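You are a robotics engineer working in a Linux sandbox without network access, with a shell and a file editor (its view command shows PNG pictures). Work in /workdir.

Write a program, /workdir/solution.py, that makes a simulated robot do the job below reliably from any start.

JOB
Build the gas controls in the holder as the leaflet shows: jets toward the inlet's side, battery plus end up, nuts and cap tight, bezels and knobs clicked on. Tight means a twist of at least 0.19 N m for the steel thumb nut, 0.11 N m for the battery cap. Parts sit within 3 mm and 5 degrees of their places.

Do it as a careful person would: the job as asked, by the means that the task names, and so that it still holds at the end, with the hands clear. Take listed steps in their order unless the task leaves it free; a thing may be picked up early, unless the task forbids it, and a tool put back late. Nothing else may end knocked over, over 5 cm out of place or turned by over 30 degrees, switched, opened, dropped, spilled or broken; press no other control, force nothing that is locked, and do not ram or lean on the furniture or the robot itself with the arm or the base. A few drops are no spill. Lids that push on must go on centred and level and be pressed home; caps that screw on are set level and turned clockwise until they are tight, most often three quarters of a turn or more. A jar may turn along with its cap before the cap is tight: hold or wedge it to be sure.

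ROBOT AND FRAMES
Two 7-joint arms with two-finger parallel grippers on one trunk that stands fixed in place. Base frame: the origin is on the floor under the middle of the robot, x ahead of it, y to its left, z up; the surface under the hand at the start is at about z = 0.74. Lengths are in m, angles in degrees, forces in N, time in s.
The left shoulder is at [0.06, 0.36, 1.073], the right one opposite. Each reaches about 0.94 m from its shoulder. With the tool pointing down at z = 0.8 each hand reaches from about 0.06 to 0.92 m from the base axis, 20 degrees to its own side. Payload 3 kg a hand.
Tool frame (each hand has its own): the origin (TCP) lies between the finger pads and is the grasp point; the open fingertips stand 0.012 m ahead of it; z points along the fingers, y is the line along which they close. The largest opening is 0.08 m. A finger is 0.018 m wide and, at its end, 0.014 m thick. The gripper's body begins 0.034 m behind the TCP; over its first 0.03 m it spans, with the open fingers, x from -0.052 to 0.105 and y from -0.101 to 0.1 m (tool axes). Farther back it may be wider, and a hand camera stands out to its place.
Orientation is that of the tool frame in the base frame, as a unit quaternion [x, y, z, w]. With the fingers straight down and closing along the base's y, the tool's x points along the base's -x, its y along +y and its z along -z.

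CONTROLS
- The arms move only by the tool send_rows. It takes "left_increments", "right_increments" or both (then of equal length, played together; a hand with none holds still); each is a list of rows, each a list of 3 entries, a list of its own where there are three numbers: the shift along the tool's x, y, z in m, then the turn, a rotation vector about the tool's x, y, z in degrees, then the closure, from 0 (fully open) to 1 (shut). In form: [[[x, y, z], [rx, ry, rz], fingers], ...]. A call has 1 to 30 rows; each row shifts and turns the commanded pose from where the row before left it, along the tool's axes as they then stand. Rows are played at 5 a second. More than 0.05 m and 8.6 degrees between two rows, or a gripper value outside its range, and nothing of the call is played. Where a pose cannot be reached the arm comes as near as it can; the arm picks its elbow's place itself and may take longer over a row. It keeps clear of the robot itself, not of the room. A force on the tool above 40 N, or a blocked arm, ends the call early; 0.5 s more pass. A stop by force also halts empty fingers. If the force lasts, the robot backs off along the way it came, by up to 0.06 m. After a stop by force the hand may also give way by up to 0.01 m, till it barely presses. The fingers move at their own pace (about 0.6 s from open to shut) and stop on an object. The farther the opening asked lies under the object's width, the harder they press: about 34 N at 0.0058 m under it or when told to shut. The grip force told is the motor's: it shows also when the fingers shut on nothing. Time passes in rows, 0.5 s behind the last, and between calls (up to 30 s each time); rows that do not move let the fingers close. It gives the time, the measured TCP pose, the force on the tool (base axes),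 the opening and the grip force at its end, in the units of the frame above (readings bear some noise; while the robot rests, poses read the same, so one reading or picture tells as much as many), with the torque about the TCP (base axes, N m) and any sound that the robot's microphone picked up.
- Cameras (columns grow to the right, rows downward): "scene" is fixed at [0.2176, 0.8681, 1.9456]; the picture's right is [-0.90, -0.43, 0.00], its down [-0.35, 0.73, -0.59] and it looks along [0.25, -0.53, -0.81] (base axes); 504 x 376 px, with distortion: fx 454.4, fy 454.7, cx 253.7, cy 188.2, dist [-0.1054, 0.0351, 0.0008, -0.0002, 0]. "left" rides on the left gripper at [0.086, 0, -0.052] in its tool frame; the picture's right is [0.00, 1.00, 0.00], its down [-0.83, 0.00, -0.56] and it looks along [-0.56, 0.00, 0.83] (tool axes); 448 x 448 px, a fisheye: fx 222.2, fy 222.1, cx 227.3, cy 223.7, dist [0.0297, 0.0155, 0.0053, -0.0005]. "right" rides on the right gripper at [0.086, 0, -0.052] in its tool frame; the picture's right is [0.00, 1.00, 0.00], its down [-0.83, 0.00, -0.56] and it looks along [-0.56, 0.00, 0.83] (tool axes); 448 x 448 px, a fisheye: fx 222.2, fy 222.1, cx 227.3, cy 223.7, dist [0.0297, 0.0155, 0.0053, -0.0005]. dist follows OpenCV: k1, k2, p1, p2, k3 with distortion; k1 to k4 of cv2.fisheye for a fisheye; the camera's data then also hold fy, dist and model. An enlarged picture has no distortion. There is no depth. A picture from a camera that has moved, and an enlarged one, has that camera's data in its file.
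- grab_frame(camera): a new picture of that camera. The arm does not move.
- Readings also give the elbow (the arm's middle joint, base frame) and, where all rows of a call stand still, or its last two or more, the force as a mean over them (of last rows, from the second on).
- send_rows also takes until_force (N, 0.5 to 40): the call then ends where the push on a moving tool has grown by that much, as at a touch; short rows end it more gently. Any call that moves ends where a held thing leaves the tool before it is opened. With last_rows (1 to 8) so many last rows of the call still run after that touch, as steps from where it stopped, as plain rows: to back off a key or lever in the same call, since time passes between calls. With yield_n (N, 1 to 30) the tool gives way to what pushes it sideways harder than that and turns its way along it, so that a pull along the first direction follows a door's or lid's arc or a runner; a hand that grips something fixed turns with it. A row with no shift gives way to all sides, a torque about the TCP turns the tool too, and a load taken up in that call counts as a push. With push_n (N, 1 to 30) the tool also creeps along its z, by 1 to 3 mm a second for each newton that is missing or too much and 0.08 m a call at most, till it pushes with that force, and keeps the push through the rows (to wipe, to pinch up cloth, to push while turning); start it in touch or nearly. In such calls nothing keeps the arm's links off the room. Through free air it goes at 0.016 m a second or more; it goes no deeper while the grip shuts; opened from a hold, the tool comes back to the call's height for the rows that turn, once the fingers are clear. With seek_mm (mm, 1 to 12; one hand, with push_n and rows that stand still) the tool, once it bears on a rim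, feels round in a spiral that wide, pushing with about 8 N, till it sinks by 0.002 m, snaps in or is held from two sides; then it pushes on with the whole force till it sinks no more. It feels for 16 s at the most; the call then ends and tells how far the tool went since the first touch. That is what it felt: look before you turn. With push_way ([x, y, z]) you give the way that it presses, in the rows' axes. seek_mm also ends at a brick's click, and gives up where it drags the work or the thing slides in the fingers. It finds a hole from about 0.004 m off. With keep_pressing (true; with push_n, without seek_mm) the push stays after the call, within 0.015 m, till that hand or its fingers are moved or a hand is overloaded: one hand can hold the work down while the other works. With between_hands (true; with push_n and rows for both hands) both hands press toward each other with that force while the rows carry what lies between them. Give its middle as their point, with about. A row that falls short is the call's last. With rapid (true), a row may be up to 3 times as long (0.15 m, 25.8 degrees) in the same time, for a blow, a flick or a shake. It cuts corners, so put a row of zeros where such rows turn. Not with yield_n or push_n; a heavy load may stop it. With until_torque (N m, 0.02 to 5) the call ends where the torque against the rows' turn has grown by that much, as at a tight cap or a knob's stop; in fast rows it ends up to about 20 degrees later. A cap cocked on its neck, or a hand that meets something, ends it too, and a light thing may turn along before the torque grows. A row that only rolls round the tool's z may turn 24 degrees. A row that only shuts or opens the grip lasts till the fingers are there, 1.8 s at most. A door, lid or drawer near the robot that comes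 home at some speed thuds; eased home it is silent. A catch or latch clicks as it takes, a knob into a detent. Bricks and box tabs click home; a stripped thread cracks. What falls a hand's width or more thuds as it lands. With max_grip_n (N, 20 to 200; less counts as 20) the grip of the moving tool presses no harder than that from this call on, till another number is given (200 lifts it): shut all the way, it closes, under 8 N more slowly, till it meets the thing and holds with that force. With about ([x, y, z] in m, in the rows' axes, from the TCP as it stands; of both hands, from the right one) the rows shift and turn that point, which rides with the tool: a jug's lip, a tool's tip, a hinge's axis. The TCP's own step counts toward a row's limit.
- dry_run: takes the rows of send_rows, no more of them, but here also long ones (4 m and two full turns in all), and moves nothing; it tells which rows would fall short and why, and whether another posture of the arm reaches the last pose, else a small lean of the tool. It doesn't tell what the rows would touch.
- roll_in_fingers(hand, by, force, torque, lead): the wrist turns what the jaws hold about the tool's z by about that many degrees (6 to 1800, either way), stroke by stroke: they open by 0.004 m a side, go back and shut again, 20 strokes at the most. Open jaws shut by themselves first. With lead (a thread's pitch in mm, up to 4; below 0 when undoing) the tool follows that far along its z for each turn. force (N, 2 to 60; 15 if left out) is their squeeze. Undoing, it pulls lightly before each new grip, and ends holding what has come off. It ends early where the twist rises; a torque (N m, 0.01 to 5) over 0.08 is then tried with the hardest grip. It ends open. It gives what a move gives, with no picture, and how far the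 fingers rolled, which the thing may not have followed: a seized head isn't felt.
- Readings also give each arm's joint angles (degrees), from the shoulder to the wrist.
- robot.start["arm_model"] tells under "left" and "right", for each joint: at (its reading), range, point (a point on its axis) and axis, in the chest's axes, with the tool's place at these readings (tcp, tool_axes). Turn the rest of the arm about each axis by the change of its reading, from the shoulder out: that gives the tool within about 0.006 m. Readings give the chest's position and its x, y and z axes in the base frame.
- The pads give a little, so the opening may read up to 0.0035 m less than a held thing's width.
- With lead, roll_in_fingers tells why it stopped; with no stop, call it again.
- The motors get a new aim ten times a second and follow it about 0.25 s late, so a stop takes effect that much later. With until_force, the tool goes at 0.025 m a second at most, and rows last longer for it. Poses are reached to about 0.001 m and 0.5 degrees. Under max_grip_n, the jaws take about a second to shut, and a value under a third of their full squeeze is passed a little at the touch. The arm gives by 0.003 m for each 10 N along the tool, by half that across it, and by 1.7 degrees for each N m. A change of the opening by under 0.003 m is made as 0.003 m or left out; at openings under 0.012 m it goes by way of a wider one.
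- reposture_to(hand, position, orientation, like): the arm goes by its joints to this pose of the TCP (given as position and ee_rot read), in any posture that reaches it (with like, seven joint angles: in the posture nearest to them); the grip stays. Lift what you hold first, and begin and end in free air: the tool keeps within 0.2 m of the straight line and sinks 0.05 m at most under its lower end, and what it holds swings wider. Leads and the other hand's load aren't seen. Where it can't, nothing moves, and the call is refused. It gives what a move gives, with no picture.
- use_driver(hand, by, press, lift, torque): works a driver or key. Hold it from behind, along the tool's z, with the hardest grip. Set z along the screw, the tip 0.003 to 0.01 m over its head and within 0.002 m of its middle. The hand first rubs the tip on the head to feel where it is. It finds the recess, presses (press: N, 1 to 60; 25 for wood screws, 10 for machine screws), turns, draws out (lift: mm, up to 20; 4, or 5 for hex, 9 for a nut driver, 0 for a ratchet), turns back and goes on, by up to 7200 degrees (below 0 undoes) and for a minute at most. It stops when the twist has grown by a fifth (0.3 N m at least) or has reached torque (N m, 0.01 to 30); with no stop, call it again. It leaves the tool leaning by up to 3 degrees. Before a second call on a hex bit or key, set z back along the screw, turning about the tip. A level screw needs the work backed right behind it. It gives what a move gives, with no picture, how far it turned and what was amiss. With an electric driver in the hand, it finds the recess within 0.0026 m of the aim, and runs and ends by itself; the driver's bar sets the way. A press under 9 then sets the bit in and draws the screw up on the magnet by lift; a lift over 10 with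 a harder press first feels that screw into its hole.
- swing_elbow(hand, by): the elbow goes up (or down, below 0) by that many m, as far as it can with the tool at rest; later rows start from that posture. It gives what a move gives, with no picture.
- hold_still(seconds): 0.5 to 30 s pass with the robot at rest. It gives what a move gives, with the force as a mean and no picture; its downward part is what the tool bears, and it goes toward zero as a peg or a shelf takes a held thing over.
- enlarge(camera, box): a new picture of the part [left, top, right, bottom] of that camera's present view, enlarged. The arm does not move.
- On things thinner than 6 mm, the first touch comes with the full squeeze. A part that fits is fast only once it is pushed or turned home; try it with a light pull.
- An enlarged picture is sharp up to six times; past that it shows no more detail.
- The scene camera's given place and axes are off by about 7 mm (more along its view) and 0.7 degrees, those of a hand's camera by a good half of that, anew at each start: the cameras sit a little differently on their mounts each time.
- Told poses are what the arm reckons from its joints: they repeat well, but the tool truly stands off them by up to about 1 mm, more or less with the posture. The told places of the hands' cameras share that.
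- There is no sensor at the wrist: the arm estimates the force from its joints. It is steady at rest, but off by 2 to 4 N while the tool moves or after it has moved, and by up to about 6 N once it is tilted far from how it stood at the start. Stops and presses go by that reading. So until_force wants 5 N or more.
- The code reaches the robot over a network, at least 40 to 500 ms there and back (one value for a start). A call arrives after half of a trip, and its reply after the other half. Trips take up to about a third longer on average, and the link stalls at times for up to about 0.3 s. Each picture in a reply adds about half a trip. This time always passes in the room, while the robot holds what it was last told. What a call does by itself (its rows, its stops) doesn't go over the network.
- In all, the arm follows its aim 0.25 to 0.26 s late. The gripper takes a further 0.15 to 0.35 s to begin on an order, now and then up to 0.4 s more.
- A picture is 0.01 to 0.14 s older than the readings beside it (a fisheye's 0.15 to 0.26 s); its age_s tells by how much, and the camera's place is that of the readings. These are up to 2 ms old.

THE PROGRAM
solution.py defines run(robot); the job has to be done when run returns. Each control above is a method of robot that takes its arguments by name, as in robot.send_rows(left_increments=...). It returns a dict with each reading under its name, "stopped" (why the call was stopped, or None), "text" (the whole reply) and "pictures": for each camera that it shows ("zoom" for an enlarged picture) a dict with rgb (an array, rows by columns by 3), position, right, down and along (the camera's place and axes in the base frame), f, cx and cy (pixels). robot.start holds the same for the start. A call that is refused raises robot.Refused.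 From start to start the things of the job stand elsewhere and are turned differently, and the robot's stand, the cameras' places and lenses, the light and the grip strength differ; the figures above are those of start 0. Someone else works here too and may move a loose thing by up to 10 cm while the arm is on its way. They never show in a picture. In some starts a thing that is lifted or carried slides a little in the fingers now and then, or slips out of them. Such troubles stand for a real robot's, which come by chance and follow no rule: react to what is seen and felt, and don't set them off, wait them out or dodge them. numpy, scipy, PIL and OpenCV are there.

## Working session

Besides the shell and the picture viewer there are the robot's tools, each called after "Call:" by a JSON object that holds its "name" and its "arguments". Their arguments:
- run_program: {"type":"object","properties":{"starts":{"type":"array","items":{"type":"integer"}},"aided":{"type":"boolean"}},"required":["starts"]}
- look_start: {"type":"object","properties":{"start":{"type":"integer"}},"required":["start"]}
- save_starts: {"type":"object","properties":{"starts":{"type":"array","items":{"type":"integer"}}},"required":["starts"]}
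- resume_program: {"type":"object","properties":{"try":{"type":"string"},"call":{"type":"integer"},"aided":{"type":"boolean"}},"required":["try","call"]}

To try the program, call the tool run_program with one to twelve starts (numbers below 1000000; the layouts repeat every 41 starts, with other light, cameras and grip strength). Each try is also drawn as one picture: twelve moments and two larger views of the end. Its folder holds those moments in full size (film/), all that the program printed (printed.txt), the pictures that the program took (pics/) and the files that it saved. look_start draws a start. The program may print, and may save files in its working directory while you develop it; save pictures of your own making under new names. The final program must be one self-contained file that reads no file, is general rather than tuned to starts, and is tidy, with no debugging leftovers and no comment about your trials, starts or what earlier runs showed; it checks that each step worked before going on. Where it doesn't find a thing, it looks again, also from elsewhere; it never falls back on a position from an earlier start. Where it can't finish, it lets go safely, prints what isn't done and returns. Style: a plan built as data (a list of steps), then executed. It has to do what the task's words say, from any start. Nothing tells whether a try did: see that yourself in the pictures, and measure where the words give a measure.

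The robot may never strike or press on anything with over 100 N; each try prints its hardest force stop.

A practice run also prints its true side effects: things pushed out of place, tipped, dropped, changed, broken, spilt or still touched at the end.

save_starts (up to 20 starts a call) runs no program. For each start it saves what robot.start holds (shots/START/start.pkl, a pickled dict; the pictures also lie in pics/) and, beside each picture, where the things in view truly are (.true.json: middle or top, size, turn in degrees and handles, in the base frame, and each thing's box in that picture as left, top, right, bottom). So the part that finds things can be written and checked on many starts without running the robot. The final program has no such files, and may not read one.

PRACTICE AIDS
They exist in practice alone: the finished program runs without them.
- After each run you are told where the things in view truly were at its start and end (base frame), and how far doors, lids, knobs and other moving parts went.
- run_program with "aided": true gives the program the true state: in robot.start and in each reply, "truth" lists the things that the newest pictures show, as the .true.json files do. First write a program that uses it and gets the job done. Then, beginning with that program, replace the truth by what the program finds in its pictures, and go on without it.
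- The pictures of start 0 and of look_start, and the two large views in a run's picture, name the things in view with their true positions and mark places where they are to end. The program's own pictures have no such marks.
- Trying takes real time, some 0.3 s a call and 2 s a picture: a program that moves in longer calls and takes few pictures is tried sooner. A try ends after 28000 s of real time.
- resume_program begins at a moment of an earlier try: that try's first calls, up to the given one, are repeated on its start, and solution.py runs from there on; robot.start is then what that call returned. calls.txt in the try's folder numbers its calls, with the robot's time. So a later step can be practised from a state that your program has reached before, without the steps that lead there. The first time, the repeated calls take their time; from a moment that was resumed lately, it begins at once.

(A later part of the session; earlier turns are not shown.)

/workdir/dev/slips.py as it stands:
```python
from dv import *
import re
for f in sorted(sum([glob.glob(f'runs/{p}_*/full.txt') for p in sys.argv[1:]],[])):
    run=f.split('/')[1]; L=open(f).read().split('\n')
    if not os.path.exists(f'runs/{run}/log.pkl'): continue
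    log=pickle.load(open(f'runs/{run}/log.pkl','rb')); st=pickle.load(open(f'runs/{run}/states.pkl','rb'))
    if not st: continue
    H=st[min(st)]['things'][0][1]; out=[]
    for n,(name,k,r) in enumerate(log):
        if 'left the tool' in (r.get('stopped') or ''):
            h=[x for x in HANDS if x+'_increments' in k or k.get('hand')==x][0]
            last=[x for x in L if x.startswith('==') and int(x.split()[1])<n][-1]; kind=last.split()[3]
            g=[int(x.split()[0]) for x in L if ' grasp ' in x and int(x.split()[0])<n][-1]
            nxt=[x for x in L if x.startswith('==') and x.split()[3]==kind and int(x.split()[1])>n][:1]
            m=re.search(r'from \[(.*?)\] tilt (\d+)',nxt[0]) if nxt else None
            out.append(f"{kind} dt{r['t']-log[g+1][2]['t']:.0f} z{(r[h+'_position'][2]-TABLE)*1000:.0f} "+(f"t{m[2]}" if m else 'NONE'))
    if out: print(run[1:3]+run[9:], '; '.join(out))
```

Call:
{"name": "run_program", "arguments": {"starts": [106,83,86,87,88,92,94,123,124,125,130,134]}}

```text
start 106: the program ran to its end; ended at 2352 s after 868 calls; force stops 0; side effects: none; picture: runs/040_start106/film.png
truly, at the start (base frame, m): gas manifold middle [0.695, -0.06, 0.774], turned 89.0 degrees; control strip middle [0.779, -0.071, 0.762], turned -92.0 degrees; gas valve middle [0.533, 0.299, 0.779], turned -159.0 degrees; gas valve middle [0.598, 0.413, 0.779], turned 39.0 degrees; gas valve middle [0.692, 0.132, 0.752], turned 113.0 degrees; white spacer middle [0.725, 0.136, 0.758], turned -163.0 degrees; white spacer middle [0.548, 0.406, 0.758], turned 64.0 degrees; teal battery middle [0.794, -0.427, 0.765], turned -136.0 degrees; black bezel middle [0.54, -0.15, 0.75], turned -44.0 degrees; small silver knob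 middle [0.666, -0.077, 0.759], turned -83.0 degrees; black bezel middle [0.775, -0.303, 0.751], turned 120.0 degrees; small silver knob middle [0.669, -0.44, 0.767], turned 156.0 degrees; black bezel middle [0.534, -0.47, 0.751], turned -108.0 degrees; small silver knob middle [0.531, -0.546, 0.753], turned -179.0 degrees; steel thumb nut middle [0.766, 0.373, 0.752], turned 94.0 degrees; steel thumb nut middle [0.541, 0.052, 0.747], turned -132.0 degrees
truly, at the end (base frame, m): gas manifold middle [0.601, -0.062, 0.801], turned -90.0 degrees; control strip middle [0.589, -0.063, 0.827], turned -90.0 degrees; gas valve middle [0.601, -0.037, 0.812], turned -90.0 degrees; gas valve middle [0.602, -0.118, 0.812], turned -90.0 degrees; gas valve middle [0.601, 0.043, 0.812], turned -90.0 degrees; white spacer middle [0.59, -0.223, 0.805], turned 161.0 degrees; white spacer middle [0.589, 0.097, 0.805], turned -10.0 degrees; teal battery middle [0.588, -0.177, 0.835], turned -46.0 degrees; black bezel middle [0.589, 0.042, 0.828], turned -124.0 degrees; small silver knob middle [0.59, -0.118, 0.85], turned -92.0 degrees; black bezel middle [0.589, -0.038, 0.828], turned -147.0 degrees; small silver knob middle [0.589, 0.043, 0.85], turned -91.0 degrees; black bezel middle [0.589, -0.118, 0.828], turned -18.0 degrees; small silver knob middle [0.589, -0.037, 0.85], turned -91.0 degrees; steel thumb nut middle [0.589, -0.222, 0.833], turned 49.0 degrees; steel thumb nut middle [0.589, 0.098, 0.833], turned -71.0 degrees
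built 17 real 2835

start 83: the program ran to its end; ended at 2132 s after 793 calls; force stops 0; side effects: none; picture: runs/040_start83/film.png
truly, at the start (base frame, m): gas manifold middle [0.803, 0.062, 0.774], turned -91.0 degrees; control strip middle [0.89, 0.069, 0.762], turned -95.0 degrees; gas valve middle [0.885, 0.43, 0.779], turned 42.0 degrees; gas valve middle [0.863, 0.336, 0.779], turned -54.0 degrees; gas valve middle [0.6, 0.254, 0.752], turned 144.0 degrees; white spacer middle [0.625, 0.402, 0.758], turned 126.0 degrees; white spacer middle [0.585, 0.292, 0.758], turned 18.0 degrees; teal battery middle [0.51, -0.323, 0.765], turned 56.0 degrees; black bezel middle [0.596, 0.076, 0.747], turned -109.0 degrees; small silver knob middle [0.674, 0.132, 0.765], turned -85.0 degrees; black bezel middle [0.594, -0.17, 0.747], turned -32.0 degrees; small silver knob middle [0.829, -0.182, 0.767], turned -62.0 degrees; black bezel middle [0.912, -0.277, 0.761], turned -134.0 degrees; small silver knob middle [0.604, -0.245, 0.753], turned 153.0 degrees; steel thumb nut middle [0.747, 0.523, 0.761], turned 135.0 degrees; steel thumb nut middle [0.661, 0.49, 0.761], turned 29.0 degrees
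truly, at the end (base frame, m): gas manifold middle [0.701, 0.087, 0.801], turned -90.0 degrees; control strip middle [0.689, 0.088, 0.827], turned -90.0 degrees; gas valve middle [0.702, 0.112, 0.812], turned -90.0 degrees; gas valve middle [0.702, 0.192, 0.812], turned -90.0 degrees; gas valve middle [0.702, 0.032, 0.812], turned -90.0 degrees; white spacer middle [0.689, 0.247, 0.805], turned 35.0 degrees; white spacer middle [0.69, -0.073, 0.805], turned -57.0 degrees; black bezel middle [0.689, 0.113, 0.828], turned -36.0 degrees; small silver knob middle [0.69, 0.192, 0.85], turned -91.0 degrees; black bezel middle [0.689, 0.193, 0.828], turned -106.0 degrees; small silver knob middle [0.69, 0.112, 0.85], turned -90.0 degrees; black bezel middle [0.689, 0.033, 0.828], turned 135.0 degrees; small silver knob middle [0.69, 0.032, 0.85], turned -91.0 degrees; steel thumb nut middle [0.689, -0.073, 0.833], turned 3.0 degrees; steel thumb nut middle [0.689, 0.247, 0.833], turned -100.0 degrees; battery cap middle [0.689, -0.026, 0.855], turned 63.0 degrees
built 17 real 2587

start 86: the program ran to its end; ended at 2143 s after 713 calls; force stops 0; side effects: none; picture: runs/040_start86/film.png
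truly, at the start (base frame, m): gas manifold middle [0.7, 0.182, 0.774], turned -88.0 degrees; control strip middle [0.791, 0.129, 0.762], turned -92.0 degrees; gas valve middle [0.617, 0.606, 0.779], turned -59.0 degrees; gas valve middle [0.595, 0.384, 0.793], turned 124.0 degrees; gas valve middle [0.741, 0.623, 0.779], turned -33.0 degrees; white spacer middle [0.731, 0.483, 0.772], turned -37.0 degrees; white spacer middle [0.821, 0.488, 0.758], turned 115.0 degrees; teal battery middle [0.65, -0.35, 0.765], turned -93.0 degrees; black bezel middle [0.59, -0.349, 0.747], turned -67.0 degrees; small silver knob middle [0.609, -0.085, 0.767], turned 176.0 degrees; black bezel middle [0.773, -0.155, 0.751], turned -47.0 degrees; small silver knob middle [0.588, 0.072, 0.765], turned -93.0 degrees; black bezel middle [0.759, -0.317, 0.756], turned 10.0 degrees; small silver knob middle [0.561, -0.183, 0.767], turned 15.0 degrees; steel thumb nut middle [0.528, 0.484, 0.747], turned 28.0 degrees; steel thumb nut middle [0.682, 0.614, 0.747], turned 176.0 degrees
truly, at the end (base frame, m): gas manifold middle [0.601, 0.137, 0.801], turned -90.0 degrees; control strip middle [0.589, 0.137, 0.827], turned -90.0 degrees; gas valve middle [0.602, 0.242, 0.812], turned -90.0 degrees; gas valve middle [0.601, 0.082, 0.812], turned -90.0 degrees; gas valve middle [0.602, 0.162, 0.812], turned -90.0 degrees; white spacer middle [0.59, -0.023, 0.805], turned -125.0 degrees; white spacer middle [0.59, 0.297, 0.805], turned -169.0 degrees; teal battery middle [0.589, 0.023, 0.835], turned -3.0 degrees; black bezel middle [0.59, 0.242, 0.828], turned -45.0 degrees; small silver knob middle [0.589, 0.082, 0.85], turned -91.0 degrees; black bezel middle [0.589, 0.082, 0.828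], turned 122.0 degrees; small silver knob middle [0.59, 0.242, 0.85], turned -91.0 degrees; black bezel middle [0.589, 0.162, 0.828], turned 151.0 degrees; small silver knob middle [0.59, 0.162, 0.85], turned -92.0 degrees; steel thumb nut middle [0.589, 0.297, 0.833], turned -105.0 degrees; steel thumb nut middle [0.589, -0.023, 0.833], turned 26.0 degrees
built 17 real 2514

start 87: the program ran to its end; ended at 2497 s after 888 calls; force stops 0; side effects: none; picture: runs/040_start87/film.png
truly, at the start (base frame, m): gas manifold middle [0.752, -0.002, 0.774], turned -90.0 degrees; control strip middle [0.824, -0.013, 0.762], turned -90.0 degrees; gas valve middle [0.568, 0.115, 0.752], turned 57.0 degrees; gas valve middle [0.675, 0.498, 0.779], turned -3.0 degrees; gas valve middle [0.54, 0.299, 0.779], turned 111.0 degrees; white spacer middle [0.85, 0.206, 0.758], turned -11.0 degrees; white spacer middle [0.575, 0.39, 0.758], turned -138.0 degrees; teal battery middle [0.696, -0.53, 0.765], turned -171.0 degrees; black bezel middle [0.858, -0.268, 0.747], turned -20.0 degrees; small silver knob middle [0.707, -0.474, 0.762], turned -158.0 degrees; black bezel middle [0.563, -0.345, 0.751], turned 55.0 degrees; small silver knob middle [0.715, -0.38, 0.767], turned -96.0 degrees; black bezel middle [0.589, -0.159, 0.75], turned -136.0 degrees; small silver knob middle [0.575, -0.479, 0.753], turned 26.0 degrees; steel thumb nut middle [0.729, 0.466, 0.747], turned -54.0 degrees; steel thumb nut middle [0.69, 0.148, 0.752], turned 87.0 degrees
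truly, at the end (base frame, m): gas manifold middle [0.651, -0.014, 0.801], turned -90.0 degrees; control strip middle [0.639, -0.013, 0.827], turned -90.0 degrees; gas valve middle [0.651, -0.069, 0.812], turned -90.0 degrees; gas valve middle [0.652, 0.091, 0.812], turned -90.0 degrees; gas valve middle [0.652, 0.011, 0.812], turned -90.0 degrees; white spacer middle [0.639, -0.173, 0.805], turned 2.0 degrees; white spacer middle [0.64, 0.146, 0.805], turned 127.0 degrees; teal battery middle [0.638, -0.127, 0.835], turned -74.0 degrees; black bezel middle [0.639, 0.012, 0.828], turned -20.0 degrees; small silver knob middle [0.639, -0.069, 0.85], turned -90.0 degrees; black bezel middle [0.639, -0.068, 0.828], turned 38.0 degrees; small silver knob middle [0.64, 0.091, 0.85], turned -91.0 degrees; black bezel middle [0.639, 0.092, 0.828], turned -142.0 degrees; small silver knob middle [0.64, 0.011, 0.85], turned -91.0 degrees; steel thumb nut middle [0.639, 0.147, 0.833], turned 177.0 degrees; steel thumb nut middle [0.639, -0.173, 0.833], turned 137.0 degrees
built 17 real 2712 573 cap: the cap has to be taken another way; 854 knob 3: the knob is not where it was

start 88: the program ran to its end; ended at 2272 s after 839 calls; force stops 0; side effects: none; picture: runs/040_start88/film.png
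truly, at the start (base frame, m): gas manifold middle [0.737, 0.029, 0.774], turned -96.0 degrees; control strip middle [0.835, 0.061, 0.762], turned -93.0 degrees; gas valve middle [0.782, 0.211, 0.766], turned 17.0 degrees; gas valve middle [0.727, 0.354, 0.793], turned 126.0 degrees; gas valve middle [0.551, 0.467, 0.752], turned 177.0 degrees; white spacer middle [0.562, 0.314, 0.758], turned -177.0 degrees; white spacer middle [0.587, 0.356, 0.747], turned 91.0 degrees; teal battery middle [0.56, -0.021, 0.765], turned -21.0 degrees; black bezel middle [0.597, -0.252, 0.761], turned 54.0 degrees; small silver knob middle [0.737, -0.214, 0.767], turned -58.0 degrees; black bezel middle [0.627, -0.052, 0.759], turned -140.0 degrees; small silver knob middle [0.698, -0.467, 0.753], turned -85.0 degrees; black bezel middle [0.532, -0.384, 0.747], turned 87.0 degrees; small silver knob middle [0.803, -0.206, 0.76], turned -170.0 degrees; steel thumb nut middle [0.813, 0.506, 0.747], turned 155.0 degrees; steel thumb nut middle [0.652, 0.252, 0.752], turned -10.0 degrees
truly, at the end (base frame, m): gas manifold middle [0.651, 0.037, 0.801], turned -90.0 degrees; control strip middle [0.638, 0.038, 0.827], turned -90.0 degrees; gas valve middle [0.651, 0.062, 0.812], turned -91.0 degrees; gas valve middle [0.651, 0.142, 0.812], turned -90.0 degrees; gas valve middle [0.651, -0.019, 0.812], turned -90.0 degrees; white spacer middle [0.639, 0.197, 0.805], turned 93.0 degrees; white spacer middle [0.638, -0.123, 0.805], turned 57.0 degrees; teal battery middle [0.639, -0.076, 0.835], turned 56.0 degrees; black bezel middle [0.639, 0.143, 0.828], turned 129.0 degrees; small silver knob middle [0.639, 0.062, 0.85], turned -90.0 degrees; black bezel middle [0.638, -0.017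, 0.828], turned 172.0 degrees; small silver knob middle [0.639, 0.142, 0.85], turned -91.0 degrees; black bezel middle [0.638, 0.063, 0.828], turned 177.0 degrees; small silver knob middle [0.639, -0.019, 0.85], turned -89.0 degrees; steel thumb nut middle [0.639, 0.197, 0.833], turned 23.0 degrees; steel thumb nut middle [0.639, -0.123, 0.833], turned 133.0 degrees
built 17 real 2593

start 92: the program ran to its end; ended at 2391 s after 934 calls; force stops 0; side effects: none; picture: runs/040_start92/film.png
truly, at the start (base frame, m): gas manifold middle [0.691, 0.045, 0.774], turned -86.0 degrees; control strip middle [0.794, 0.019, 0.762], turned -93.0 degrees; gas valve middle [0.628, 0.515, 0.779], turned 171.0 degrees; gas valve middle [0.782, 0.255, 0.779], turned 120.0 degrees; gas valve middle [0.753, 0.515, 0.779], turned -43.0 degrees; white spacer middle [0.588, 0.491, 0.747], turned 167.0 degrees; white spacer middle [0.594, 0.127, 0.77], turned 155.0 degrees; teal battery middle [0.522, -0.361, 0.765], turned 99.0 degrees; black bezel middle [0.83, -0.274, 0.747], turned 96.0 degrees; small silver knob middle [0.585, 0.0, 0.765], turned -99.0 degrees; black bezel middle [0.716, -0.235, 0.761], turned 79.0 degrees; small silver knob middle [0.528, -0.089, 0.753], turned 145.0 degrees; black bezel middle [0.628, -0.181, 0.761], turned -154.0 degrees; small silver knob middle [0.736, -0.475, 0.753], turned 92.0 degrees; steel thumb nut middle [0.822, 0.342, 0.747], turned -49.0 degrees; steel thumb nut middle [0.769, 0.441, 0.747], turned 4.0 degrees
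truly, at the end (base frame, m): gas manifold middle [0.601, 0.037, 0.801], turned -90.0 degrees; control strip middle [0.59, 0.037, 0.827], turned -90.0 degrees; gas valve middle [0.602, 0.062, 0.812], turned -90.0 degrees; gas valve middle [0.601, -0.018, 0.812], turned -90.0 degrees; gas valve middle [0.602, 0.142, 0.812], turned -90.0 degrees; white spacer middle [0.589, -0.123, 0.805], turned 113.0 degrees; white spacer middle [0.59, 0.198, 0.805], turned -165.0 degrees; teal battery middle [0.589, -0.077, 0.835], turned -170.0 degrees; black bezel middle [0.59, 0.062, 0.828], turned -174.0 degrees; small silver knob middle [0.59, 0.142, 0.85], turned -91.0 degrees; black bezel middle [0.59, 0.142, 0.828], turned 154.0 degrees; small silver knob middle [0.59, 0.062, 0.85], turned -91.0 degrees; black bezel middle [0.59, -0.018, 0.828], turned -34.0 degrees; small silver knob middle [0.589, -0.018, 0.85], turned -91.0 degrees; steel thumb nut middle [0.589, -0.123, 0.833], turned -161.0 degrees; steel thumb nut middle [0.589, 0.197, 0.833], turned -125.0 degrees
built 17 real 2907 208 manifold: it slipped out of the right hand; 797 knob 3: the left hand did not get there (out of reach); 837 knob 3: it slipped out of the left hand

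start 94: the program ran to its end; ended at 2137 s after 834 calls; force stops 0; side effects: none; picture: runs/040_start94/film.png
truly, at the start (base frame, m): gas manifold middle [0.655, 0.06, 0.774], turned -91.0 degrees; control strip middle [0.752, 0.083, 0.762], turned -90.0 degrees; gas valve middle [0.674, 0.561, 0.779], turned -69.0 degrees; gas valve middle [0.734, 0.512, 0.779], turned -178.0 degrees; gas valve middle [0.449, 0.331, 0.779], turned 71.0 degrees; white spacer middle [0.598, 0.283, 0.747], turned 90.0 degrees; white spacer middle [0.783, 0.366, 0.758], turned 163.0 degrees; teal battery middle [0.373, -0.265, 0.765], turned -175.0 degrees; black bezel middle [0.49, -0.183, 0.751], turned 25.0 degrees; small silver knob middle [0.51, 0.047, 0.765], turned -55.0 degrees; black bezel middle [0.649, -0.328, 0.761], turned 132.0 degrees; small silver knob middle [0.569, -0.176, 0.767], turned -19.0 degrees; black bezel middle [0.437, -0.074, 0.747], turned -92.0 degrees; small silver knob middle [0.766, -0.183, 0.753], turned 74.0 degrees; steel thumb nut middle [0.555, 0.555, 0.747], turned 58.0 degrees; steel thumb nut middle [0.595, 0.08, 0.752], turned -102.0 degrees
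truly, at the end (base frame, m): gas manifold middle [0.551, 0.087, 0.801], turned -90.0 degrees; control strip middle [0.539, 0.087, 0.827], turned -90.0 degrees; gas valve middle [0.551, 0.191, 0.812], turned -91.0 degrees; gas valve middle [0.551, 0.112, 0.812], turned -89.0 degrees; gas valve middle [0.551, 0.032, 0.812], turned -91.0 degrees; white spacer middle [0.538, -0.074, 0.805], turned 38.0 degrees; white spacer middle [0.539, 0.247, 0.805], turned 71.0 degrees; teal battery middle [0.538, -0.027, 0.835], turned 154.0 degrees; black bezel middle [0.538, 0.032, 0.828], turned -68.0 degrees; small silver knob middle [0.539, 0.192, 0.85], turned -91.0 degrees; black bezel middle [0.539, 0.192, 0.828], turned -140.0 degrees; small silver knob middle [0.539, 0.112, 0.85], turned -90.0 degrees; black bezel middle [0.539, 0.112, 0.828], turned -32.0 degrees; small silver knob middle [0.539, 0.032, 0.85], turned -88.0 degrees; steel thumb nut middle [0.539, 0.247, 0.833], turned -109.0 degrees; steel thumb nut middle [0.539, -0.073, 0.833], turned 162.0 degrees
built 17 real 2584 494 nut 2: the right hand did not get there (out of reach); 496 nut 2: the right hand did not get there (out of reach)

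start 123: the program ran to its end; ended at 1883 s after 691 calls; force stops 0; side effects: none; picture: runs/040_start123/film.png
truly, at the start (base frame, m): gas manifold middle [0.75, 0.1, 0.774], turned -91.0 degrees; control strip middle [0.85, 0.124, 0.762], turned -91.0 degrees; gas valve middle [0.582, 0.19, 0.779], turned -75.0 degrees; gas valve middle [0.569, 0.381, 0.779], turned -159.0 degrees; gas valve middle [0.841, 0.397, 0.779], turned -25.0 degrees; white spacer middle [0.748, 0.559, 0.758], turned -175.0 degrees; white spacer middle [0.615, 0.399, 0.772], turned 92.0 degrees; teal battery middle [0.474, -0.168, 0.765], turned 164.0 degrees; black bezel middle [0.584, -0.202, 0.751], turned 80.0 degrees; small silver knob middle [0.587, -0.406, 0.753], turned -74.0 degrees; black bezel middle [0.626, -0.277, 0.761], turned -7.0 degrees; small silver knob middle [0.695, -0.196, 0.767], turned -172.0 degrees; black bezel middle [0.586, -0.062, 0.75], turned 46.0 degrees; small silver knob middle [0.711, -0.37, 0.76], turned 170.0 degrees; steel thumb nut middle [0.673, 0.557, 0.747], turned 66.0 degrees; steel thumb nut middle [0.603, 0.562, 0.747], turned 17.0 degrees
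truly, at the end (base frame, m): gas manifold middle [0.651, 0.088, 0.801], turned -90.0 degrees; control strip middle [0.639, 0.088, 0.827], turned -90.0 degrees; gas valve middle [0.652, 0.193, 0.812], turned -90.0 degrees; gas valve middle [0.651, 0.033, 0.812], turned -90.0 degrees; gas valve middle [0.652, 0.113, 0.812], turned -90.0 degrees; white spacer middle [0.639, -0.073, 0.805], turned 93.0 degrees; white spacer middle [0.639, 0.247, 0.805], turned -2.0 degrees; teal battery middle [0.639, -0.026, 0.835], turned 120.0 degrees; black bezel middle [0.639, 0.033, 0.828], turned -14.0 degrees; small silver knob middle [0.64, 0.113, 0.85], turned -91.0 degrees; black bezel middle [0.639, 0.113, 0.828], turned 74.0 degrees; small silver knob middle [0.64, 0.193, 0.85], turned -92.0 degrees; black bezel middle [0.639, 0.193, 0.828], turned 56.0 degrees; small silver knob middle [0.639, 0.033, 0.85], turned -91.0 degrees; steel thumb nut middle [0.639, -0.072, 0.833], turned -94.0 degrees; steel thumb nut middle [0.639, 0.248, 0.833], turned -114.0 degrees
built 17 real 2289

start 124: the program ran to its end; ended at 2171 s after 820 calls; force stops 0; side effects: none; picture: runs/040_start124/film.png
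truly, at the start (base frame, m): gas manifold middle [0.803, 0.062, 0.774], turned -91.0 degrees; control strip middle [0.89, 0.069, 0.762], turned -95.0 degrees; gas valve middle [0.885, 0.43, 0.779], turned 42.0 degrees; gas valve middle [0.863, 0.336, 0.779], turned -54.0 degrees; gas valve middle [0.6, 0.254, 0.752], turned 144.0 degrees; white spacer middle [0.625, 0.402, 0.758], turned 126.0 degrees; white spacer middle [0.585, 0.292, 0.758], turned 18.0 degrees; teal battery middle [0.51, -0.323, 0.765], turned 56.0 degrees; black bezel middle [0.596, 0.076, 0.747], turned -109.0 degrees; small silver knob middle [0.674, 0.132, 0.765], turned -85.0 degrees; black bezel middle [0.594, -0.17, 0.747], turned -32.0 degrees; small silver knob middle [0.829, -0.182, 0.767], turned -62.0 degrees; black bezel middle [0.912, -0.277, 0.761], turned -134.0 degrees; small silver knob middle [0.604, -0.245, 0.753], turned 153.0 degrees; steel thumb nut middle [0.747, 0.523, 0.761], turned 135.0 degrees; steel thumb nut middle [0.661, 0.49, 0.761], turned 29.0 degrees
truly, at the end (base frame, m): gas manifold middle [0.701, 0.087, 0.801], turned -90.0 degrees; control strip middle [0.689, 0.086, 0.827], turned -90.0 degrees; gas valve middle [0.701, 0.112, 0.812], turned -90.0 degrees; gas valve middle [0.701, 0.192, 0.812], turned -90.0 degrees; gas valve middle [0.701, 0.032, 0.812], turned -90.0 degrees; white spacer middle [0.689, 0.247, 0.805], turned 34.0 degrees; white spacer middle [0.69, -0.074, 0.805], turned -69.0 degrees; black bezel middle [0.689, 0.191, 0.828], turned 172.0 degrees; small silver knob middle [0.689, 0.192, 0.85], turned -91.0 degrees; black bezel middle [0.689, 0.111, 0.828], turned 43.0 degrees; small silver knob middle [0.689, 0.112, 0.85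], turned -91.0 degrees; black bezel middle [0.688, 0.031, 0.828], turned 132.0 degrees; small silver knob middle [0.689, 0.032, 0.85], turned -90.0 degrees; steel thumb nut middle [0.689, -0.073, 0.833], turned 7.0 degrees; steel thumb nut middle [0.689, 0.247, 0.833], turned -97.0 degrees; battery cap middle [0.688, -0.028, 0.855], turned 67.0 degrees
built 17 real 2676 149 manifold: the knob is not where it was; 684 bezel 3: it slipped out of the right hand

start 125: the program ran to its end; ended at 1988 s after 727 calls; force stops 0; side effects: none; picture: runs/040_start125/film.png
truly, at the start (base frame, m): gas manifold middle [0.644, 0.054, 0.774], turned -92.0 degrees; control strip middle [0.753, 0.019, 0.762], turned -91.0 degrees; gas valve middle [0.737, 0.381, 0.779], turned -87.0 degrees; gas valve middle [0.465, 0.264, 0.779], turned -176.0 degrees; gas valve middle [0.484, 0.386, 0.779], turned -70.0 degrees; white spacer middle [0.656, 0.256, 0.758], turned -163.0 degrees; white spacer middle [0.607, 0.538, 0.758], turned 88.0 degrees; teal battery middle [0.586, -0.069, 0.765], turned -3.0 degrees; black bezel middle [0.559, -0.307, 0.761], turned 118.0 degrees; small silver knob middle [0.576, -0.461, 0.753], turned -143.0 degrees; black bezel middle [0.441, -0.051, 0.747], turned -81.0 degrees; small silver knob middle [0.505, -0.459, 0.753], turned 63.0 degrees; black bezel middle [0.705, -0.425, 0.755], turned 55.0 degrees; small silver knob middle [0.456, -0.313, 0.753], turned 133.0 degrees; steel thumb nut middle [0.746, 0.3, 0.747], turned 62.0 degrees; steel thumb nut middle [0.51, 0.464, 0.761], turned -4.0 degrees
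truly, at the end (base frame, m): gas manifold middle [0.551, 0.037, 0.801], turned -90.0 degrees; control strip middle [0.539, 0.037, 0.827], turned -90.0 degrees; gas valve middle [0.552, 0.142, 0.812], turned -90.0 degrees; gas valve middle [0.551, -0.018, 0.812], turned -90.0 degrees; gas valve middle [0.552, 0.061, 0.812], turned -90.0 degrees; white spacer middle [0.539, -0.124, 0.805], turned 121.0 degrees; white spacer middle [0.54, 0.197, 0.805], turned -17.0 degrees; teal battery middle [0.539, -0.077, 0.835], turned -15.0 degrees; black bezel middle [0.54, 0.142, 0.828], turned -155.0 degrees; small silver knob middle [0.54, 0.142, 0.85], turned -91.0 degrees; black bezel middle [0.539, 0.062, 0.828], turned -5.0 degrees; small silver knob middle [0.539, -0.018, 0.85], turned -90.0 degrees; black bezel middle [0.539, -0.018, 0.828], turned -120.0 degrees; small silver knob middle [0.54, 0.061, 0.85], turned -92.0 degrees; steel thumb nut middle [0.539, -0.123, 0.833], turned -43.0 degrees; steel thumb nut middle [0.539, 0.197, 0.833], turned -137.0 degrees
built 17 real 2465 236 valve 2: the valve is not in the fingers as it was; 442 nut 2: the nut is not where it was

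start 130: the program ran to its end; ended at 2223 s after 774 calls; force stops 0; side effects: none; picture: runs/040_start130/film.png
truly, at the start (base frame, m): gas manifold middle [0.628, 0.174, 0.774], turned -86.0 degrees; control strip middle [0.724, 0.137, 0.762], turned -90.0 degrees; gas valve middle [0.577, 0.642, 0.752], turned -123.0 degrees; gas valve middle [0.727, 0.605, 0.779], turned -97.0 degrees; gas valve middle [0.743, 0.353, 0.771], turned -132.0 degrees; white spacer middle [0.53, 0.208, 0.77], turned -173.0 degrees; white spacer middle [0.57, 0.655, 0.758], turned -133.0 degrees; teal battery middle [0.794, -0.131, 0.765], turned -1.0 degrees; black bezel middle [0.559, -0.072, 0.761], turned 44.0 degrees; small silver knob middle [0.701, -0.089, 0.767], turned 124.0 degrees; black bezel middle [0.443, -0.135, 0.747], turned -69.0 degrees; small silver knob middle [0.626, -0.208, 0.767], turned 164.0 degrees; black bezel middle [0.522, 0.097, 0.759], turned -95.0 degrees; small silver knob middle [0.537, -0.254, 0.767], turned 39.0 degrees; steel thumb nut middle [0.488, 0.427, 0.747], turned -51.0 degrees; steel thumb nut middle [0.49, 0.363, 0.747], turned 146.0 degrees
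truly, at the end (base frame, m): gas manifold middle [0.551, 0.138, 0.801], turned -90.0 degrees; control strip middle [0.539, 0.137, 0.827], turned -90.0 degrees; gas valve middle [0.552, 0.083, 0.812], turned -90.0 degrees; gas valve middle [0.552, 0.243, 0.812], turned -90.0 degrees; gas valve middle [0.552, 0.163, 0.812], turned -90.0 degrees; white spacer middle [0.539, -0.023, 0.805], turned -130.0 degrees; white spacer middle [0.539, 0.297, 0.805], turned -76.0 degrees; teal battery middle [0.538, 0.024, 0.835], turned 73.0 degrees; black bezel middle [0.539, 0.162, 0.828], turned 163.0 degrees; small silver knob middle [0.54, 0.163, 0.85], turned -90.0 degrees; black bezel middle [0.54, 0.242, 0.828], turned -10.0 degrees; small silver knob middle [0.54, 0.243, 0.85], turned -90.0 degrees; black bezel middle [0.539, 0.082, 0.828], turned -51.0 degrees; small silver knob middle [0.54, 0.083, 0.85], turned -90.0 degrees; steel thumb nut middle [0.539, 0.298, 0.833], turned -168.0 degrees; steel thumb nut middle [0.539, -0.022, 0.833], turned -53.0 degrees
built 17 real 2637

start 134: the program ran to its end; ended at 2354 s after 968 calls; force stops 0; side effects: none; picture: runs/040_start134/film.png
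truly, at the start (base frame, m): gas manifold middle [0.635, 0.089, 0.774], turned -89.0 degrees; control strip middle [0.736, 0.128, 0.762], turned -88.0 degrees; gas valve middle [0.444, 0.253, 0.779], turned -31.0 degrees; gas valve middle [0.741, 0.464, 0.779], turned -65.0 degrees; gas valve middle [0.436, 0.088, 0.752], turned 7.0 degrees; white spacer middle [0.693, 0.587, 0.758], turned -154.0 degrees; white spacer middle [0.484, 0.271, 0.747], turned 98.0 degrees; teal battery middle [0.337, -0.14, 0.765], turned 34.0 degrees; black bezel middle [0.547, -0.377, 0.751], turned 0.0 degrees; small silver knob middle [0.741, -0.315, 0.753], turned 63.0 degrees; black bezel middle [0.478, -0.05, 0.747], turned -19.0 degrees; small silver knob middle [0.547, -0.171, 0.767], turned 88.0 degrees; black bezel middle [0.472, -0.147, 0.747], turned -178.0 degrees; small silver knob middle [0.776, -0.202, 0.753], turned -90.0 degrees; steel thumb nut middle [0.554, 0.181, 0.759], turned 21.0 degrees; steel thumb nut middle [0.646, 0.596, 0.747], turned 123.0 degrees
truly, at the end (base frame, m): gas manifold middle [0.551, 0.088, 0.801], turned -90.0 degrees; control strip middle [0.539, 0.088, 0.827], turned -90.0 degrees; gas valve middle [0.552, 0.112, 0.812], turned -90.0 degrees; gas valve middle [0.552, 0.193, 0.812], turned -90.0 degrees; gas valve middle [0.551, 0.033, 0.812], turned -90.0 degrees; white spacer middle [0.539, 0.247, 0.805], turned 99.0 degrees; white spacer middle [0.539, -0.072, 0.805], turned 22.0 degrees; teal battery middle [0.538, -0.026, 0.835], turned 23.0 degrees; black bezel middle [0.539, 0.033, 0.828], turned -179.0 degrees; small silver knob middle [0.54, 0.112, 0.85], turned -89.0 degrees; black bezel middle [0.54, 0.193, 0.828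], turned 57.0 degrees; small silver knob middle [0.539, 0.033, 0.85], turned -90.0 degrees; black bezel middle [0.539, 0.113, 0.828], turned -102.0 degrees; small silver knob middle [0.54, 0.193, 0.85], turned -91.0 degrees; steel thumb nut middle [0.539, 0.248, 0.833], turned -4.0 degrees; steel thumb nut middle [0.539, -0.072, 0.833], turned -10.0 degrees
built 17 real 2934 451 spacer 2: it slipped out of the right hand; 498 spacer 2: it slipped out of the right hand; 905 knob 2: the knob is not where it was
```

```bash
cd /workdir && cp -r src dev/src_040 && ./py dev/warn.py 040 2>&1 | tail -60; ./py dev/slips.py 040 2>&1 | tail -40
```

```text
   [fit bezel 2] 642 p28 at [0.99 0.05 0. ] F [-3.3 -1.6 3.1] T [0.03 0.04 0.13] gap 0.0153 ['heard: snap', 'stop 18 (right hand): fo']
   [relocate bezel right] == 643 relocate bezel right cost 8.5 from [ 0.913 -0.276 0.761] tilt 0 hold [-0. 0. 16.5] slant 20.0 yaw 180 lean 20 -> [ 0.479 -0.143 0.756] yaw 30 lean 20
   [fit knob 3] 789 p28 at [ 0.92 -0.24 -1.71] F [-1.4 -1.4 3.3] T [-0.04 -0.05 0.01] gap 0.0147 ['heard: snap', 'stop 19 (right hand): fo']
   relocations 5
# 040_start86
   [relocate bezel right] 553 load gap 45.2 sup 0.73 d [1.28 0.2 6.01] [ 0.05 2.1 -0.28]
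   relocations 3
# 040_start87
   [relocate valve left] == 237 relocate valve left cost 11.2 from [0.567 0.116 0.752] tilt 90 hold [-8. 0. 52.] slant -50.0 yaw -130 lean 40 -> [ 0.423 -0.109 0.806] yaw -120 lean 50
   [relocate nut right] == 458 relocate nut right cost 14.4 from [0.427 0.027 0.752] tilt 90 hold [-10. 0.1 9.5] slant -40.0 yaw 147 lean 50 -> [0.429 0.11 0.756] yaw 90 lean 16
   [relocate cap right] 558 load gap 29.9 sup 0.88 d [ 2.56 -2.32 -0.73] [-0.32 4.17 -2.19]
   [relocate cap left] == 566 relocate cap left cost 8.9 from [0.431 0.076 0.755] tilt 87 hold [ 0.8 5.4 12.3] slant -35.0 yaw -126 lean 52 -> [0.48 0.058 0.759] yaw -0 lean 11
   [relocate cap left] 573 TROUBLE ['advance', '<genexpr>', 'relocate', 'take', 'grip']
   [relocate cap left] cap: the cap has to be taken another way
   [relocate cap left] == 594 relocate cap left cost 9.5 from [0.432 0.123 0.754] tilt 90 hold [ 0.8 5.4 12. ] slant -40.0 yaw -124 lean 50 -> [0.48 0.058 0.759] yaw -0 lean 16
   [fit bezel 3] 783 p28 at [0.6 0.23 0.84] F [ 0.9 -0.7 1.5] T [ 0.12 -0.14 -0.11] gap 0.0152 ['heard: snap', 'stop 18 (left hand): for']
   [relocate knob right] 849 measure knob [ 0.7052 -0.4734 0.7601] tilt 137.9 sup 0.28 like 0.52 [-0.09 -1.73 -0.77] mm [ 0.92 2.57 154.65] deg
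   [relocate knob right] 854 TROUBLE ['advance', '<genexpr>', 'relocate', 'take', 'grip']
   [relocate knob right] knob 3: the knob is not where it was
   relocations 12
# 040_start88
   [relocate valve right] == 298 relocate valve right cost 11.6 from [ 0.417 -0.003 0.752] tilt 90 hold [ 5.5 -0. 52. ] slant -45.0 yaw 131 lean 45 -> [ 0.416 -0.019 0.806] yaw 90 lean 45
   [relocate spacer right] == 401 relocate spacer right cost 12.9 from [ 0.43 -0.134 0.747] tilt 89 hold [-10. -0.1 25.1] slant 65.0 yaw 121 lean 24 -> [ 0.435 -0.01 0.768] yaw 30 lean 54
   [relocate nut left] == 520 relocate nut left cost 8.4 from [0.655 0.252 0.751] tilt 50 hold [-7.6 1. 16. ] slant -10.0 yaw 89 lean 40 -> [ 0.424 -0.127 0.756] yaw -60 lean 10
   relocations 9
# 040_start92
   [relocate knob right] 208 TROUBLE ['advance', '<genexpr>', 'relocate', 'put_down', 'travel', 'move']
   [relocate knob right] manifold: it slipped out of the right hand
   [fit spacer 1] 356 seek True at [ 0.36 1.32 -0.59] F [-0.6 -0.6 1.1] T [-0.05 -0.06 0.27] gap 0.014 ['the right tool went sinc', 'stop 5 (right hand): it ']
   [relocate spacer right] == 384 relocate spacer right cost 19.4 from [0.376 0.017 0.746] tilt 91 hold [-10. -0.1 24.9] slant -45.0 yaw 138 lean 46 -> [0.383 0.011 0.768] yaw 120 lean 34
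   [fit bezel 2] 656 p28 at [ 0.31 -0.01 0.5 ] F [-1.2 -0.4 1.8] T [-0.06 -0.26 0.03] gap 0.0146 ['heard: snap', 'stop 17 (right hand): fo']
   [relocate bezel right] == 657 relocate bezel right cost 8.5 from [ 0.628 -0.18 0.76 ] tilt 17 hold [-2.3 -0.5 16.2] slant 35.0 yaw -103 lean 19 -> [0.379 0.019 0.758] yaw 60 lean 25
   [fit knob 1] 729 load gap 36.4 sup 0.59 d [-0.07 0.3 2.7 ] [ 0. -0.52 -0.88]
   [fit knob 2] 759 load gap 36.4 sup 0.62 d [-0.41 0.3 3.38] [ 0.11 -0.28 -1.02]
   [relocate knob right] == 773 relocate knob right cost 10.0 from [ 0.735 -0.474 0.753] tilt 180 hold [0. 0. 3.] slant 150.0 yaw 45 lean 30 -> [ 0.385 -0.063 0.76 ] yaw 60 lean 51
   [relocate knob left] == 793 relocate knob left cost 12.8 from [ 0.383 -0.072 0.759] tilt 90 hold [3.3 4.4 6. ] slant -40.0 yaw -119 lean 50 -> [ 0.435 -0.124 0.756] yaw -60 lean 13
   [relocate knob left] 797 TROUBLE ['advance', '<genexpr>', 'relocate', 'take', 'grip', 'measure', 'views_from', 'travel', 'move']
   [relocate knob left] knob 3: the left hand did not get there (out of reach)
   [relocate knob left] == 822 relocate knob left cost 9.4 from [ 0.378 -0.069 0.759] tilt 90 hold [ 0. 0. 15.] slant 80.0 yaw 31 lean 10 -> [ 0.378 -0.072 0.762] yaw -60 lean 53
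   [relocate knob left] 837 TROUBLE ['advance', '<genexpr>', 'relocate', 'put_down', 'travel', 'move']
   [relocate knob left] knob 3: it slipped out of the left hand
   [relocate knob left] == 846 relocate knob left cost 10.1 from [ 0.399 -0.039 0.753] tilt 180 hold [-0. 0. 3.] slant 150.0 yaw -129 lean 30 -> [ 0.384 -0.081 0.76 ] yaw -60 lean 51
   [relocate knob left] 852 measure knob [ 0.399 -0.0398 0.7524] tilt 179.3 sup 0.43 like 0.96 [ 0.43 -0.81 0.91] mm [ 0.07 -0.69 -58.11] deg
   [relocate knob right] == 868 relocate knob right cost 13.8 from [ 0.379 -0.074 0.759] tilt 90 hold [-5.5 -0.3 6. ] slant -40.0 yaw 119 lean 50 -> [ 0.379 -0.079 0.756] yaw 90 lean 13
   [relocate knob right] 886 load gap 37.0 sup 0.44 d [-1.39 0.21 0.72] [ 0. -0.29 -0.19]
   relocations 12
# 040_start94
   [fit manifold right] 168 aim [ 0.04 -0.12 0.09] mm [0. 0. 0.03] deg sup 0.44
   [fit valve 2] 276 seek False at [-1.06 -0.62 0.69] F [-1.5 -0.7 10.5] T [ 0.15 0.22 -0.08] gap 0.0063 ['the left tool went since']
   [relocate spacer right] == 366 relocate spacer right cost 14.0 from [ 0.361 -0.174 0.748] tilt 90 hold [-10. -0. 25.] slant -40.0 yaw 120 lean 50 -> [ 0.364 -0.181 0.767] yaw 120 lean 33
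   [relocate nut right] == 490 relocate nut right cost 14.1 from [0.359 0.218 0.751] tilt 90 hold [-10. -0. 9.5] slant -40.0 yaw 138 lean 50 -> [0.359 0.209 0.756] yaw 90 lean 16
   [relocate nut right] 494 TROUBLE ['advance', '<genexpr>', 'relocate', 'take', 'grip', 'measure', 'views_from', 'travel', 'move']
   [relocate nut right] nut 2: the right hand did not get there (out of reach)
   [relocate nut right] == 494 relocate nut right cost 17.1 from [0.359 0.218 0.751] tilt 90 hold [-10. -0. 9.5] slant -40.0 yaw 138 lean 50 -> [0.359 0.209 0.756] yaw 90 lean 16
   [relocate nut right] 496 TROUBLE ['advance', '<genexpr>', 'relocate', 'take', 'grip', 'measure', 'views_from', 'travel', 'move']
   [relocate nut right] nut 2: the right hand did not get there (out of reach)
   [relocate nut left] == 519 relocate nut left cost 17.3 from [0.36 0.218 0.751] tilt 90 hold [-10. -0. 9.5] slant -40.0 yaw 77 lean 50 -> [0.359 0.225 0.756] yaw -90 lean 16
   [fit nut 2] 550 aim [ 2.28 -0.62 0.54] mm [0. 0. 0.] deg sup 0.59
   [fit bezel 3] 728 p28 at [-0.29 0.19 0.94] F [0.3 0.3 2.4] T [-0.23 0.18 -0.07] gap 0.0148 ['heard: snap', 'stop 15 (left hand): for']
   relocations 8
40124 bezel dt2 z57 t0
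40134 spacer dt2 z53 t91; spacer dt5 z141 t0
4092 knob dt5 z63 t0; knob dt5 z121 t180
```

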